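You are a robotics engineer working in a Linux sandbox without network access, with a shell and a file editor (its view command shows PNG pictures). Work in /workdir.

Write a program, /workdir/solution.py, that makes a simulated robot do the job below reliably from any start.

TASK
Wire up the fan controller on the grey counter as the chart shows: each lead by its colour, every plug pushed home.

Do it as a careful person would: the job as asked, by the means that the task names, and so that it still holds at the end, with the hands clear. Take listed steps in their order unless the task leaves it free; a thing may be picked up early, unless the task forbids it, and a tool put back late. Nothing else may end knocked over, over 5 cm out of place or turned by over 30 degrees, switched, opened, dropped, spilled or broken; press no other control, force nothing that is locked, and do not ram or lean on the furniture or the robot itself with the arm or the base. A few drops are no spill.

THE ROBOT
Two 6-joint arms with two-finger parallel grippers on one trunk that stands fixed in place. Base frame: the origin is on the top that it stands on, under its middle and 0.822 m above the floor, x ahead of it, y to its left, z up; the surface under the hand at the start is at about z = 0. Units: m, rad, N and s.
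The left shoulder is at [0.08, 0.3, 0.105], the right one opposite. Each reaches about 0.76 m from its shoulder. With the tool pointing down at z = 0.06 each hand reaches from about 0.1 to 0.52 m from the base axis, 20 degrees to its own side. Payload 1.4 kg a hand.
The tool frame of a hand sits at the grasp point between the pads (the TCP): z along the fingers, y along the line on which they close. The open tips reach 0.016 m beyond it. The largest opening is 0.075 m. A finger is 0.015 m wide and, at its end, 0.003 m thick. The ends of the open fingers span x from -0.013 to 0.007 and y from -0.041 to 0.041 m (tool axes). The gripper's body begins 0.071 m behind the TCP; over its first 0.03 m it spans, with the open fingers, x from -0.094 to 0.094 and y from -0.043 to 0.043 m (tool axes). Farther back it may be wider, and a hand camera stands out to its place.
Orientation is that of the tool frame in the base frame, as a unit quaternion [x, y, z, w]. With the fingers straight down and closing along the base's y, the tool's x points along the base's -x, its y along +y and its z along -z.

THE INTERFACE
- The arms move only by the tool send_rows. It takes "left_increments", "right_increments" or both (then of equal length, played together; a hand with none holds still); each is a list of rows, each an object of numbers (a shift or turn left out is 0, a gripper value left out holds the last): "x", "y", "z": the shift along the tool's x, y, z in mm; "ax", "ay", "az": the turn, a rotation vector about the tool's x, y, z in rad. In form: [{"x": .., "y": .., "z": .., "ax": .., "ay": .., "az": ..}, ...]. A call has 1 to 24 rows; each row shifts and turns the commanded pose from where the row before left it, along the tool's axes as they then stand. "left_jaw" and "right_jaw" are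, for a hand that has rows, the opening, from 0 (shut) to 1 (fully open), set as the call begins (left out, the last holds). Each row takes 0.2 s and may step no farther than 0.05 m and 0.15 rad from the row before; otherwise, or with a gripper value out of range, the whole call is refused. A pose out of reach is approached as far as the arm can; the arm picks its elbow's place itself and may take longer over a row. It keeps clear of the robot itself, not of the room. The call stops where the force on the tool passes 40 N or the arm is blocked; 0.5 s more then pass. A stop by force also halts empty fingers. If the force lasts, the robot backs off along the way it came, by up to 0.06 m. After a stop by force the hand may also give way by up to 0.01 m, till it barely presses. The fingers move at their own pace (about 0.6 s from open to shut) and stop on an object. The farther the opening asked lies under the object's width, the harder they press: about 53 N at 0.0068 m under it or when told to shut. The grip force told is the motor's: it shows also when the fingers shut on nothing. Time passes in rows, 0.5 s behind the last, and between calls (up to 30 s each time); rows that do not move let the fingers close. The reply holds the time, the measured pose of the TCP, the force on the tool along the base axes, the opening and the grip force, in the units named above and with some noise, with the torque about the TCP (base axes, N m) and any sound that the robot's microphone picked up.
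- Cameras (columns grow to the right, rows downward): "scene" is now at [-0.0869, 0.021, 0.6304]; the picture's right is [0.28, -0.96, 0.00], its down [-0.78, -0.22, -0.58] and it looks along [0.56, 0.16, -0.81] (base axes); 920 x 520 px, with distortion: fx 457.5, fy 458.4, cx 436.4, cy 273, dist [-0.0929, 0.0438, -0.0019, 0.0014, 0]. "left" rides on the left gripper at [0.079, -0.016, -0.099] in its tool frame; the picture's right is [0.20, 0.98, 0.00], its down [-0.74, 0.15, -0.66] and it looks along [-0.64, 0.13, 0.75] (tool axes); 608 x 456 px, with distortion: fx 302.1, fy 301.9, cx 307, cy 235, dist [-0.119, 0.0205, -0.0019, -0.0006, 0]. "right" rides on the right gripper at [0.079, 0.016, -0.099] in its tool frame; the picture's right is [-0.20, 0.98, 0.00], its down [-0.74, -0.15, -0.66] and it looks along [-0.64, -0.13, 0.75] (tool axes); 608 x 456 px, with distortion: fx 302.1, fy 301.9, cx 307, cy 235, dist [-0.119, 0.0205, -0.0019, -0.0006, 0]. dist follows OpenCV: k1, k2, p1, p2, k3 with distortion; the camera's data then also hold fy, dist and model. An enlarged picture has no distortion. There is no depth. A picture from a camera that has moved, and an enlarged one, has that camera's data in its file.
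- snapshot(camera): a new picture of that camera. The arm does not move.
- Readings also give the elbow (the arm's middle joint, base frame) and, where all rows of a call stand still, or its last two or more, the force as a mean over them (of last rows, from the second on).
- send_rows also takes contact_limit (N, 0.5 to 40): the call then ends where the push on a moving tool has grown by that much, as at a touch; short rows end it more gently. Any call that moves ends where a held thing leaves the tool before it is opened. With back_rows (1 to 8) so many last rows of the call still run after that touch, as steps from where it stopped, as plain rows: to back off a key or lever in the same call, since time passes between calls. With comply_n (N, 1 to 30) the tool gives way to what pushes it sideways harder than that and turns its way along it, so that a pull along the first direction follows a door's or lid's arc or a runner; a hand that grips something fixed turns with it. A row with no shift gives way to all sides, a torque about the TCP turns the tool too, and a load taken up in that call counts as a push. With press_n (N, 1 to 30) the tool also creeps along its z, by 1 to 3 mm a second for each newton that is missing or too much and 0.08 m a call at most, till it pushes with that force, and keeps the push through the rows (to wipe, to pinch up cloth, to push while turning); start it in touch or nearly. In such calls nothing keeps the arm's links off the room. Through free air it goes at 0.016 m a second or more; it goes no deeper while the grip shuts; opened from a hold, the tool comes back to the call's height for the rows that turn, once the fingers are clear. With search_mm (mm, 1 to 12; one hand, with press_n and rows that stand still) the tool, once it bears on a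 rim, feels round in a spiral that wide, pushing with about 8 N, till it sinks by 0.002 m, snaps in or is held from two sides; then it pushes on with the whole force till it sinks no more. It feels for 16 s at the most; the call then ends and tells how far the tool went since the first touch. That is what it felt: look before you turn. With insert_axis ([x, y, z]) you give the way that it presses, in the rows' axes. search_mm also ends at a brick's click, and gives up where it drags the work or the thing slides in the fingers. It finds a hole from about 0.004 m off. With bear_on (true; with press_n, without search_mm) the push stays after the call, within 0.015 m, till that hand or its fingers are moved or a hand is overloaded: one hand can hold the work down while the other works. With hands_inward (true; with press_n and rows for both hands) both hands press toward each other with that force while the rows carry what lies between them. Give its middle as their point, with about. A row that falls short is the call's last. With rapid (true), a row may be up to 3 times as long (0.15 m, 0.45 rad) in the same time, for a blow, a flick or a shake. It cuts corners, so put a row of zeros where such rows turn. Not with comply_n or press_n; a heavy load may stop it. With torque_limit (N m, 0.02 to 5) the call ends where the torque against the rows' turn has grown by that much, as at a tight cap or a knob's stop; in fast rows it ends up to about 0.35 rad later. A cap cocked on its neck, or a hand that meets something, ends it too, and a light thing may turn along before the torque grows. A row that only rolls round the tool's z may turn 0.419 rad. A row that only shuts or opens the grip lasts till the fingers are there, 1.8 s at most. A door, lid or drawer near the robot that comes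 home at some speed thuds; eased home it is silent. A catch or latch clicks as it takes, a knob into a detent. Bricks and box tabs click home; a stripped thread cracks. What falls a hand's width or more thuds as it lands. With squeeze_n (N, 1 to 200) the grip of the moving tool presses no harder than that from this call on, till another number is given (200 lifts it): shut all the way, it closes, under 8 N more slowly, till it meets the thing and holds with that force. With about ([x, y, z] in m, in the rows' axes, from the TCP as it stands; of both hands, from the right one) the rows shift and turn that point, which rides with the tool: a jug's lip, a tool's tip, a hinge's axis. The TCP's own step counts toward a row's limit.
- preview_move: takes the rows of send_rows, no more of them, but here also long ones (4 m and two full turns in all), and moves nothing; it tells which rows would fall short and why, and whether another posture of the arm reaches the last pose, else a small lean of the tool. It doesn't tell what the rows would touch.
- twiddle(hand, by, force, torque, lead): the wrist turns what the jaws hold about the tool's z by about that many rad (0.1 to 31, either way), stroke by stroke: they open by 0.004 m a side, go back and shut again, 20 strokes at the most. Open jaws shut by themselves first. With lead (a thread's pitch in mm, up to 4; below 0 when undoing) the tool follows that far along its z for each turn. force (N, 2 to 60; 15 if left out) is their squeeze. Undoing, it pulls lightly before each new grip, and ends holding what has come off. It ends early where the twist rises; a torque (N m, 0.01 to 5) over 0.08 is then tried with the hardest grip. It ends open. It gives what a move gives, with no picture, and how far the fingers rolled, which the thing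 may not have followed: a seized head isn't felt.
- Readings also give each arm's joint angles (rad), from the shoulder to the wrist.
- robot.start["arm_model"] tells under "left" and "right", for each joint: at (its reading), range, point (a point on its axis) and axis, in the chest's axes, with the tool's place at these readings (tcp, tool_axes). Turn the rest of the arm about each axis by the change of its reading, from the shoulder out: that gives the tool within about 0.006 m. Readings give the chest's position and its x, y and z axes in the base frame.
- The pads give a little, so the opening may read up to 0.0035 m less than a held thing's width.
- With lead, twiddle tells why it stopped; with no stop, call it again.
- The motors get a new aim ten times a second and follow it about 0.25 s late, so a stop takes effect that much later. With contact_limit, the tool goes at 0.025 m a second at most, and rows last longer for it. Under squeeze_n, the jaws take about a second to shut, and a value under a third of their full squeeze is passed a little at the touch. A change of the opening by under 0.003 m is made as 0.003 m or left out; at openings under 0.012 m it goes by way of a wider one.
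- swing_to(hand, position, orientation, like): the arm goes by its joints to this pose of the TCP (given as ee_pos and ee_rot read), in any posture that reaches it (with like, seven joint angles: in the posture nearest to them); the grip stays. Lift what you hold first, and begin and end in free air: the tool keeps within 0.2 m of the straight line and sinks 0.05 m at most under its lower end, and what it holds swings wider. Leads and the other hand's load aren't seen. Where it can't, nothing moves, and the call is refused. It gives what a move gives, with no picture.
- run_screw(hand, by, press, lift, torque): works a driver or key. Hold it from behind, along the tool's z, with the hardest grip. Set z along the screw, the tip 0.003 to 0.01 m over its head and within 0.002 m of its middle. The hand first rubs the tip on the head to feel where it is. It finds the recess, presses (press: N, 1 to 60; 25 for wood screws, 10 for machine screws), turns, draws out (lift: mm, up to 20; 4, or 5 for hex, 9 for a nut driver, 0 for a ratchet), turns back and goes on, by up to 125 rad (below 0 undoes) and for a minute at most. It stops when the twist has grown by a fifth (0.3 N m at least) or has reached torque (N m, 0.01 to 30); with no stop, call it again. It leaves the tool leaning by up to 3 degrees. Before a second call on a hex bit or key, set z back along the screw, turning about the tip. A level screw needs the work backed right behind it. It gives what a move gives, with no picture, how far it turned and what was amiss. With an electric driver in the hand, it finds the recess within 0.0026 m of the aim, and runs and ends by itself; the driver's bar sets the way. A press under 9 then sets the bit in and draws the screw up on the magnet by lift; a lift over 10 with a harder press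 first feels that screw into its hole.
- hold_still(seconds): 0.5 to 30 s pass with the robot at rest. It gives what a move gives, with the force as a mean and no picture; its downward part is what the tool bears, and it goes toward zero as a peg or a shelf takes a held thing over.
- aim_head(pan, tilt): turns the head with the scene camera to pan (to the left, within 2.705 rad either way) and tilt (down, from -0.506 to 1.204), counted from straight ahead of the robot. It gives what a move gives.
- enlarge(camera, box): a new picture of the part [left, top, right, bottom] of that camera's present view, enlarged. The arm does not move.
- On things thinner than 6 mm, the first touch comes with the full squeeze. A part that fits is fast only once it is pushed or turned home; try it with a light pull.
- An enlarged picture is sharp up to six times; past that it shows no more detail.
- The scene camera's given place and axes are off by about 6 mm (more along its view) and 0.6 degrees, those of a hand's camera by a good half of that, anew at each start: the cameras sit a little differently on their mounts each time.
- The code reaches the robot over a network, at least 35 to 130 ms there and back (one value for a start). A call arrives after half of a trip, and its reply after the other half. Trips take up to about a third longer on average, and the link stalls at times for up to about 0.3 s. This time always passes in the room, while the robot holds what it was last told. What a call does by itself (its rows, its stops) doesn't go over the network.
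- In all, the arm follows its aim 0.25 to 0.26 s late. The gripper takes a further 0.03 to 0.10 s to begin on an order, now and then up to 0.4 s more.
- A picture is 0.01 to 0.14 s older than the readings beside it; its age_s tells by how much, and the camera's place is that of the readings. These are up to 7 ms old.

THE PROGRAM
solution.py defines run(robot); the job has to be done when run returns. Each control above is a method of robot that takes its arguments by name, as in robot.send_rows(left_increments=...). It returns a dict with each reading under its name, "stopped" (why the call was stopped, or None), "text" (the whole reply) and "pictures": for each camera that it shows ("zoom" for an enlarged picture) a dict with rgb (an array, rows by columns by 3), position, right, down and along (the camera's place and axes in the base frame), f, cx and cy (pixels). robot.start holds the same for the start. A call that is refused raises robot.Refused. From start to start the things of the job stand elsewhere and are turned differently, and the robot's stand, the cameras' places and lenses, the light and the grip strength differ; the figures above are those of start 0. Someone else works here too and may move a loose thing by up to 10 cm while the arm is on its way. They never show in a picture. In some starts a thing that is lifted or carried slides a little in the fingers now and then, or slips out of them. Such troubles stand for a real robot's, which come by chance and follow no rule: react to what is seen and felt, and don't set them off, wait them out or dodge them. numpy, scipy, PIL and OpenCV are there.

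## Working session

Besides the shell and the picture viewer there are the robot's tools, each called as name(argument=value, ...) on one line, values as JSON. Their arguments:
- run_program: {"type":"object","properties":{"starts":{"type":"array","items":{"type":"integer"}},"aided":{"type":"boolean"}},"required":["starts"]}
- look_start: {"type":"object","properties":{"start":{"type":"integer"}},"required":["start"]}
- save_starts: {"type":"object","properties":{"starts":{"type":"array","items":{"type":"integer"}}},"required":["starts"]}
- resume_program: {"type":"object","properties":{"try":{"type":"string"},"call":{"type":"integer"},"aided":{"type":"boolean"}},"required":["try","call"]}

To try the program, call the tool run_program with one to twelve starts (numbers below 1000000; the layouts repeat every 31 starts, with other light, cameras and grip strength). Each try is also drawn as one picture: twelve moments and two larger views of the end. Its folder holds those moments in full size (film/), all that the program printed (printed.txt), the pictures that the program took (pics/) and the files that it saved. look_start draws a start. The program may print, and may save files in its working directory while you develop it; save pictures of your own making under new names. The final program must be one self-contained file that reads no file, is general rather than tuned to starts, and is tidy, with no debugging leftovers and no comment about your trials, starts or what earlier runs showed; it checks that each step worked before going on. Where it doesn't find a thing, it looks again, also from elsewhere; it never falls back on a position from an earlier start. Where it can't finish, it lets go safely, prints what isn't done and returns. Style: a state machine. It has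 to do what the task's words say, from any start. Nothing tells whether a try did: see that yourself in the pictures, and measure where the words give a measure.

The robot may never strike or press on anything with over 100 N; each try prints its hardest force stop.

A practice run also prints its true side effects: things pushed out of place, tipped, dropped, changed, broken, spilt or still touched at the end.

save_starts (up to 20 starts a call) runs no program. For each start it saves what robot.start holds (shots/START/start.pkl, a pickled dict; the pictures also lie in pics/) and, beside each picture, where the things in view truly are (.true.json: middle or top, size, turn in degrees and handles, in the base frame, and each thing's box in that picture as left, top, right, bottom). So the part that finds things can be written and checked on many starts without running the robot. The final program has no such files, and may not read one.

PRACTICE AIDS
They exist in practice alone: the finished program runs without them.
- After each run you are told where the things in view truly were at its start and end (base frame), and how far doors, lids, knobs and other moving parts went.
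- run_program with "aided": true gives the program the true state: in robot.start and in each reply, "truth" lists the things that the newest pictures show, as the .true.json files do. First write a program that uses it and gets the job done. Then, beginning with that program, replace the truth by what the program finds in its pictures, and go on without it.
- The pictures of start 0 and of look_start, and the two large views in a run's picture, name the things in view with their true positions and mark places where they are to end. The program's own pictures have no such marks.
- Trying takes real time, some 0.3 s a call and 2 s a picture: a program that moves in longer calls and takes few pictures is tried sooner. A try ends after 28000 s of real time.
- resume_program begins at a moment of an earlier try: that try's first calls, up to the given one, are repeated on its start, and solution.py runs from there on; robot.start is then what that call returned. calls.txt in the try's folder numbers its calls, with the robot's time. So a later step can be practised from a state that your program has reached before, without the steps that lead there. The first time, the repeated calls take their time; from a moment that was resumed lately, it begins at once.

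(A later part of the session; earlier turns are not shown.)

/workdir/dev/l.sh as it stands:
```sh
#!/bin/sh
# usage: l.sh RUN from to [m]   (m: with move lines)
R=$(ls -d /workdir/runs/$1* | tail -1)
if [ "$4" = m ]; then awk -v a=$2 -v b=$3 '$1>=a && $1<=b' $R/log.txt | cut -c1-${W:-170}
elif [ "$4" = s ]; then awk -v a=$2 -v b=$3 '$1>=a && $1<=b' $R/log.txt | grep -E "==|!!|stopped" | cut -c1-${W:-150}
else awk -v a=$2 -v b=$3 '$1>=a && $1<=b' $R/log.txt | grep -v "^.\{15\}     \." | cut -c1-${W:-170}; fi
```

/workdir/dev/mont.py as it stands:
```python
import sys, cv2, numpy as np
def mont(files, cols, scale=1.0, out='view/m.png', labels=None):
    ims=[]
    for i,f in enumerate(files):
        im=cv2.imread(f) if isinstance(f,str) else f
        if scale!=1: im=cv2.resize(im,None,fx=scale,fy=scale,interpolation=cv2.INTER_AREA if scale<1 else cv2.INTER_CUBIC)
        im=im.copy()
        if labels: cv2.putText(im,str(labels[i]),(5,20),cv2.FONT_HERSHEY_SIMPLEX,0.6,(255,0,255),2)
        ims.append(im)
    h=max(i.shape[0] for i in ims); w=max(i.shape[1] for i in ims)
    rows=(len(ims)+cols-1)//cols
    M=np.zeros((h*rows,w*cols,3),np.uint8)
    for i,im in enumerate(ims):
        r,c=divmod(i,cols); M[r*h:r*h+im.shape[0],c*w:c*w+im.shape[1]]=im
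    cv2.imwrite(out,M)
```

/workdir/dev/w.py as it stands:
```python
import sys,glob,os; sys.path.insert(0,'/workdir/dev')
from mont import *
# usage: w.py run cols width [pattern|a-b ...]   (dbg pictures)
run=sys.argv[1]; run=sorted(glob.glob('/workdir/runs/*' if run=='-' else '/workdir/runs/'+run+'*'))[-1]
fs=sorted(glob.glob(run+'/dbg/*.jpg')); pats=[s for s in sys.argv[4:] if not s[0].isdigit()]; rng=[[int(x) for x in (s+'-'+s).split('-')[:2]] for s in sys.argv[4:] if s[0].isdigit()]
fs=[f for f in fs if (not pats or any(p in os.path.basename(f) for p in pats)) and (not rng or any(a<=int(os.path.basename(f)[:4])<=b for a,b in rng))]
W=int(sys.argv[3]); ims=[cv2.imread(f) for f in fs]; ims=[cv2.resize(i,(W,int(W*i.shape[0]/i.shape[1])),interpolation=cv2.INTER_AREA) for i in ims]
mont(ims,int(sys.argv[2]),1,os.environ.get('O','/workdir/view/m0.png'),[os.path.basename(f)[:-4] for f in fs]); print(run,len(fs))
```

View /workdir/view/m0.png

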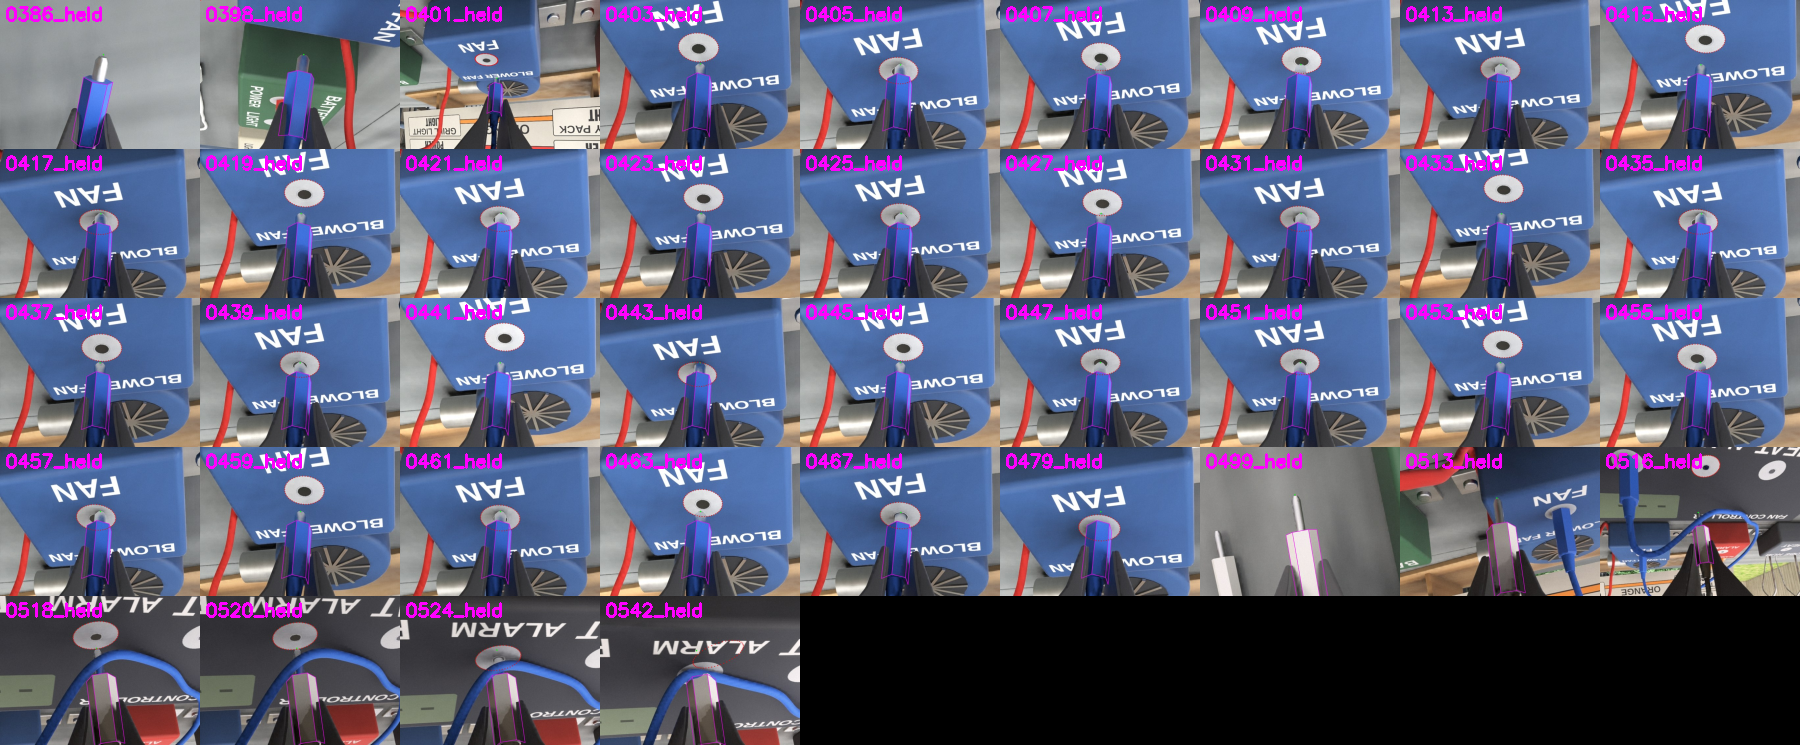

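```bash
cd /workdir && python - <<'E'
import sys; sys.path.insert(0,'/workdir/dev')
from mont import *
import glob,cv2
fs=[f for f in sorted(glob.glob('runs/037_start0/dbg/*scene.jpg'))]
print([f[-14:-10] for f in fs])
sel=[f for f in fs if int(f[-14:-10]) in (146,322,374,487,554,601)]+fs[-3:]
ims=[cv2.resize(cv2.imread(f)[0:700,500:1600],(600,382),interpolation=cv2.INTER_AREA) for f in sel]
mont(ims,3,1,'view/m0.png',[f[-14:-10] for f in sel])
E
sh dev/l.sh 037 414 427 m | grep send | cut -c1-100
```

```text
['0020', '0043', '0146', '0169', '0192', '0210', '0236', '0259', '0322', '0374', '0487', '0554', '0564', '0601', '0641', '0645', '0664', '0668', '0677', '0686', '0707', '0721', '0732', '0753', '0772', '0789', '0816', '0873', '0975', '1112', '1146', '1173']
 414  564  422      . send_ l 6  p [512.7  70.3  98.6] F [-0.1  0.4 -0.6] w 10.1 
 416  566  426      . send_ l 5  p [504.4  75.1  86.9] F [ 2.2 -1.4  0.1] w 10.1 
 418  569  429      . send_ l 6  p [512.2  72.6  96.3] F [-0.1  0.4  0.1] w 10.1 
 420  571  432      . send_ l 5  p [506.6  74.4  87.2] F [ 2.3 -1.4  0.7] w 10.0 
 422  574  435      . send_ l 6  p [510.9  72.   95.5] F [ 2.3 -0.2 -0.1] w 10.0 
 424  576  438      . send_ l 4  p [507.3  74.   88.6] F [ 1.9 -1.6  0.5] w 10.0 
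 426  578  441      . send_ l 5  p [509.7  72.8  94.4] F [ 1.1 -0.4 -1. ] w 10.0 
```

View /workdir/view/m0.png

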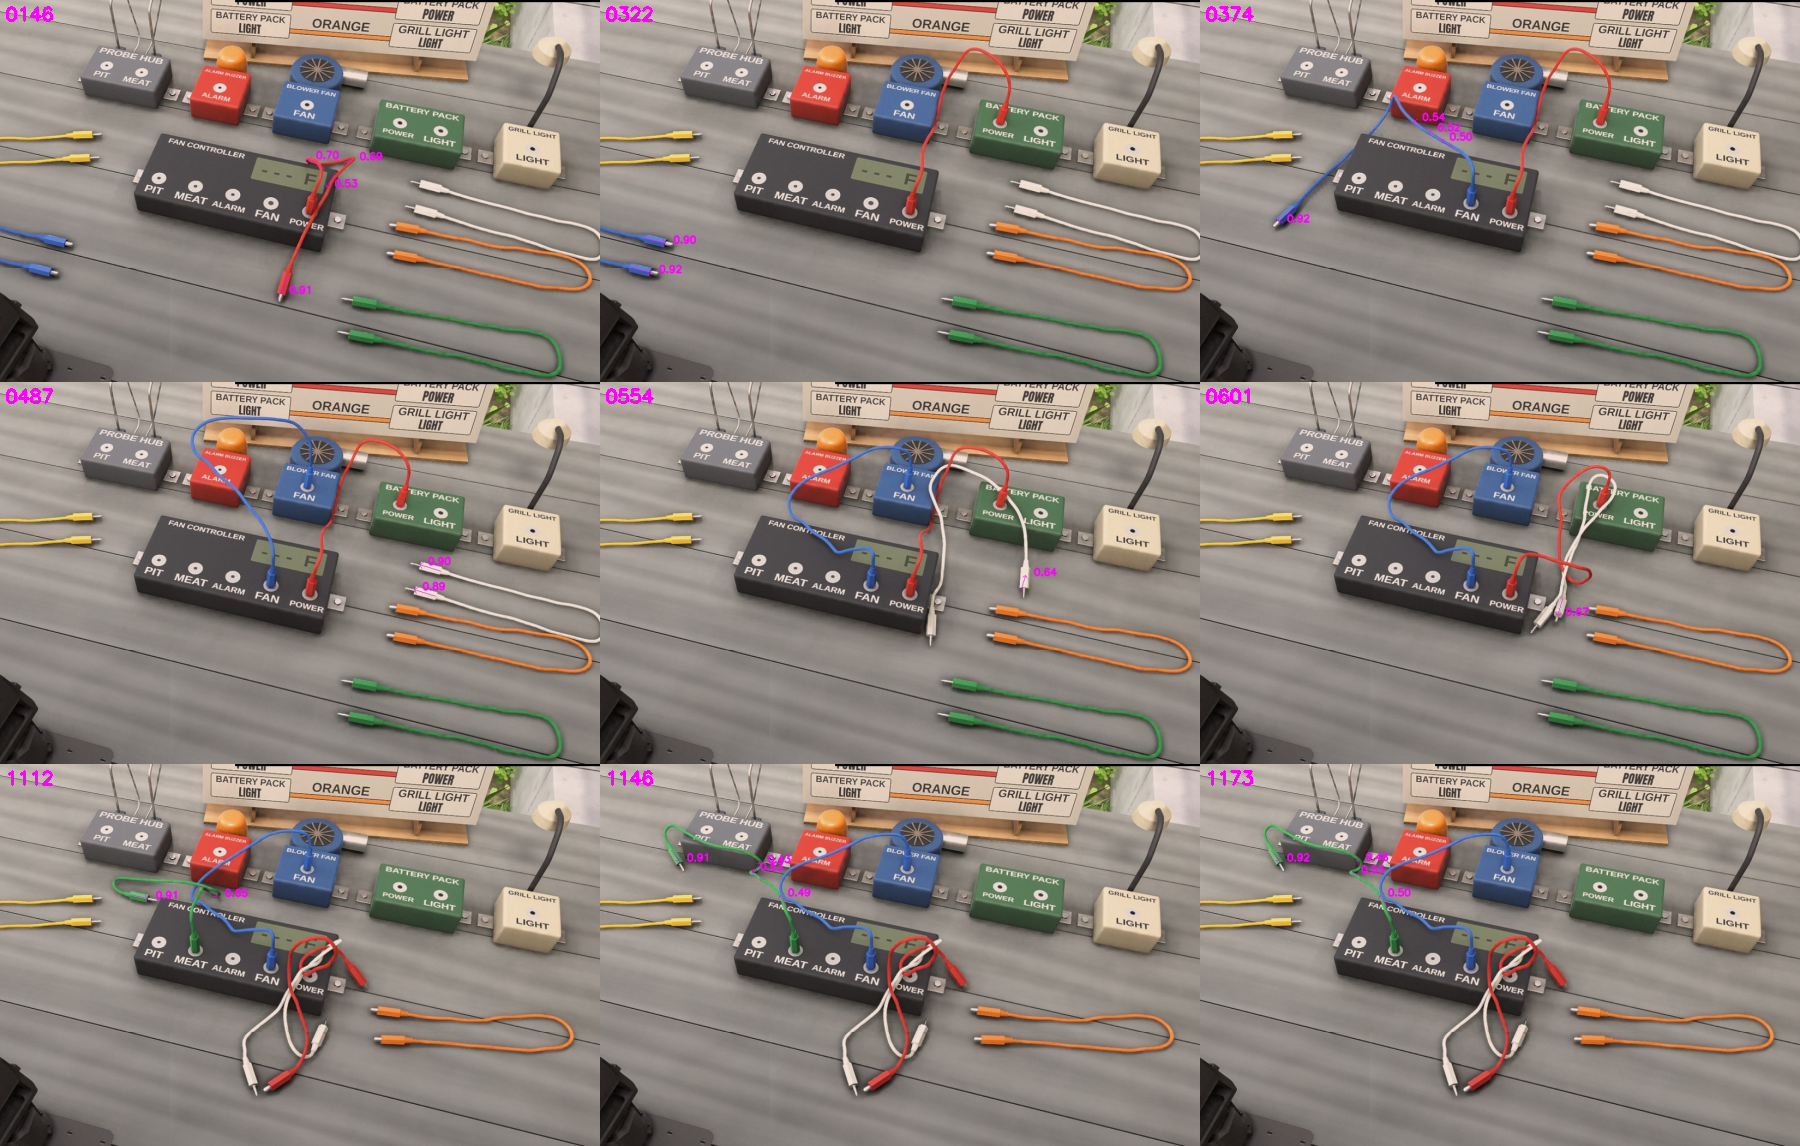

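```bash
cd /workdir && sh dev/l.sh 037 885 1112 | grep -v "held" | cut -c1-4,15-130 | sed 's/moved \[[^]]*\]//' | grep -v "==.*\(aim\|stand\|carry\)" | awk 'NR<16 || (NR>30 && NR<52)'; python dev/w.py 037 9 200 held 885-925 985-1040
```

```text
 899   ring 0.80  to_hole [ 19.4  -4.8 -14.8] F [ 2.5 -0.2 -0.9] n [-2.2  3. ] plug [17.4 -1.7]
 901   ring 0.87  to_hole [-2.  -0.3 -3.8] F [ 0.1 -0.8  0.5] n [ 1.1 -0.5] plug [-1.6 -0.2]
 903   ring 0.89  to_hole [-0.8  0.1 -5.2] F [ 0.4 -0.3  1. ] n [0.2 0.1] plug [-2.1 -0.1]
 905   ring 0.86  to_hole [-0.3 -0.7 -4.2] F [-0.7  0.7  0.2] n [-0.2 -0. ] plug [-0.  -0.2]
 905 == push green hub MEAT left
 909   ring 0.86  to_hole [ 1.  -0.6  1.6] F [ 1.9 -0.9  9.3] n [ 0.2 -0.1] plug [ 0.2 -0.1]
 911   ring 0.85  to_hole [ 1.  -0.7 -4. ] F [ 0.5  0.2 -0.2] n [-0.1 -0.2] plug [0.7 0. ]
 913   ring 0.88  to_hole [-0.7 -0.1 -5. ] F [-0.9 -0.3  0.3] n [ 0.1 -0. ] plug [ 0.1 -0. ]
 913 == push green hub MEAT left
 917   ring 0.86  to_hole [1.5 0.1 1.6] F [0.4 0.1 7.9] n [-0.1 -0.1] plug [0.5 0. ]
 919   ring 0.91  to_hole [-3.2 -0.4 -7. ] F [-0.4 -0.1 -1.1] n [-0.2  0. ] plug [-0.  -0.1]
 921   ring 0.85  to_hole [ 3.8 -0.1 -3.6] F [-1.6 -1.1 -0.3] n [-0.1 -0. ] plug [ 0.5 -0.1]
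 923   ring 0.88  to_hole [-0.7 -0.3 -5.2] F [-1.3 -0.3 -0.5] n [ 0. -0.] plug [ 0.3 -0. ]
 923 == push green hub MEAT left
 927   ring 0.84  to_hole [-0.3 -0.3  1.7] F [0.5 0.  8. ] n [ 0.3 -0.1] plug [ 0.1 -0. ]
 957 == push green hub MEAT left
 961   ring 0.85  to_hole [-0.3 -0.1  1.7] F [-0.5  0.   5.1] n [ 0.3 -0.1] plug [1.  0.4]
 963   ring 0.89  to_hole [-1.4 -0.4 -5.1] F [-2.1 -0.2 -0.8] n [-0.1 -0.1] plug [1.3 0.4]
 963 !! Setback the plug does not go in
 963 == recover green hub MEAT left
 965 == lay_down green hub MEAT left
 970 == survey green hub MEAT left
 975   plugs green [(0.76, [430, 292, 12], -68, 49), (0.59, [441, 310, 6], 52, 0), (0.51, [490, 203, 44], -85, 0)]
 975 == pick green hub MEAT left at [430. 292.  12.] cost 0.18 tilt 5 roll 0 flip 0 
 978   seen (0.88, [434, 277, 11], -114, 0) rise 0 
 981   seen (1.01, [430, 276, 7], -114, 0) rise 2 
 985   seen (0.98, [430, 277, 8], -114, 0) rise 3 
1000   ring 0.93  to_hole [ 11.5  -6.3 -15.5] F [0.4 0.4 0.6] n [-1.3  2.6] plug [ 2.8 -2.8]
1002   ring 0.66  to_hole [ 1.8  0.2 -0.6] F [-0.7 -0.1 -0.9] n [-0.2 -0.1] plug [0.4 0. ]
1004   ring 0.82  to_hole [-1.3  1.  -5.1] F [ 1.2  0.3 -0.5] n [0.3 0.1] plug [-0.1  0.3]
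1006   ring 0.78  to_hole [ 0.2  0.  -4.2] F [2.3 0.2 0. ] n [ 0.1 -0.1] plug [-0.   0.4]
1006 == push green hub MEAT left
1010   ring 0.57  to_hole [ 1.5 -0.1  2.6] F [ 0.9 -0.3  0.5] n [ 0.3 -0.1] plug [-0.1  0.5]
1028   ring 0.84  to_hole [-3.2 -0.4 -9.4] F [-1.8 -0.9 -1.5] n [0.3 0.4] plug [-1.  -0.4]
1030   ring 0.67  to_hole [ 3.6  1.  -3.5] F [-2.9 -0.6 -1.2] n [0.  0.2] plug [-0.4  0.3]
1032   ring 0.73  to_hole [-0.2  0.8 -1.3] F [ 2.  -0.7  0.7] n [-0.  0.] plug [-0.3  0.4]
/workdir/runs/037_start0 26
```

View /workdir/view/m0.png

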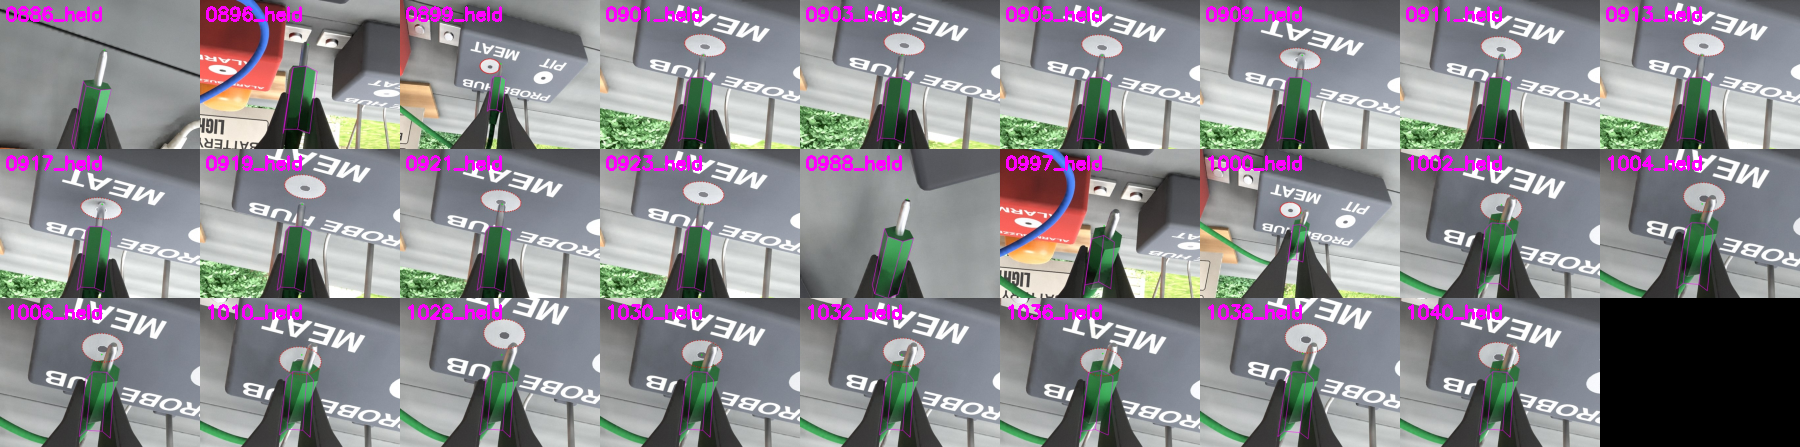

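```bash
cd /workdir && sh dev/l.sh 037 885 1004 | grep held | awk 'NR<5||/ 9(88|97) | 100[02] /' | cut -c1-4,15-130; sh dev/l.sh 037 985 997 m | cut -c1-4,15-150; python dev/w.py 037 3 608 held 909 917 927 988 997 1002
```

```text
 886   held 0.98 [18.5 -2.5  0.1] [75.8 -0.1 13.7]
 896   held 0.79 [23.1 -2.4  0.7] [20.6  0.5 30. ]
 896   held 0.79 [19.9 -1.7  0.6] [32.5  1.  25.7]
 899   held 0.89 [23.2 -2.7 -0.1] [21.9  1.3 15.9]
 988   held 1.04 [19.6 -1.3  0.2] [87.5 -0.2  9.8]
 997   held 0.47 [13.  -0.9  1.9] [18.7  0.9 19.6]
 997   held 0.44 [17.  -3.1  1.7] [ 8.2  3.1 27.7]
 985   seen (0.98, [430, 277, 8], -114, 0) rise 3 moved [-0.2  1.3 -2. ]
 986      . send_ l 4 {'squeeze_n': 200, 'left_jaw': 0.0} p [434.7 285.1  18.6] F [-0.9 -0.5 -0.1] w 10.6 ['stops so far: 1, the hardest at 
 987      . send_ l 4  p [437.  284.7  55.9] F [ 0.8  1.2 -0.5] w 10.6 ['stops so far: 1, the hardest at 40 N']
 988   held 1.04 [19.6 -1.3  0.2] [87.5 -0.2  9.8]
 988 == stand green hub MEAT left
 989      . send_ l 14  p [438.3 235.5  91.9] F [ 1.2 -0.2  0.5] w 10.4 ['stops so far: 1, the hardest at 40 N']
 990      . send_ l 3  p [439.  236.3  63.6] F [-2.8  1.1  7.3] w 10.0 ['stops so far: 1, the hardest at 40 N']
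 991      . send_ l 3  p [438.5 235.9  63.9] F [ 1.8 -0.7  3.5] w 10.0 ['stops so far: 1, the hardest at 40 N']
 992      . send_ l 4 {'squeeze_n': 1.5, 'left_jaw': 0.0} p [438.5 235.8  63.6] F [ 0.9 -0.3  1.6] w 10.8 ['stops so far: 1, the hardest at 
 993      . send_ l 8  p [419.2 234.7  64.2] F [ 1.1 -0.3 -0.3] w 10.9 ['stops so far: 1, the hardest at 40 N']
 994      . send_ l 5  p [411.1 234.3  64.5] F [ 0.8 -0.2  0.3] w 10.9 ['stops so far: 1, the hardest at 40 N']
 995      . send_ l 4 {'squeeze_n': 200, 'left_jaw': 0.0} p [410.8 234.4  64.3] F [0.7 0.2 0. ] w 10.0 ['stops so far: 1, the hardest at 40 
 996      . send_ l 5  p [415.  235.8  99.2] F [ 0.1 -0.6 -1.7] w 10.0 ['stops so far: 1, the hardest at 40 N']
 997   held 0.47 [13.  -0.9  1.9] [18.7  0.9 19.6]
 997   held 0.44 [17.  -3.1  1.7] [ 8.2  3.1 27.7]
 997 == stand green hub MEAT left
 997 == carry green hub MEAT left
/workdir/runs/037_start0 6
```

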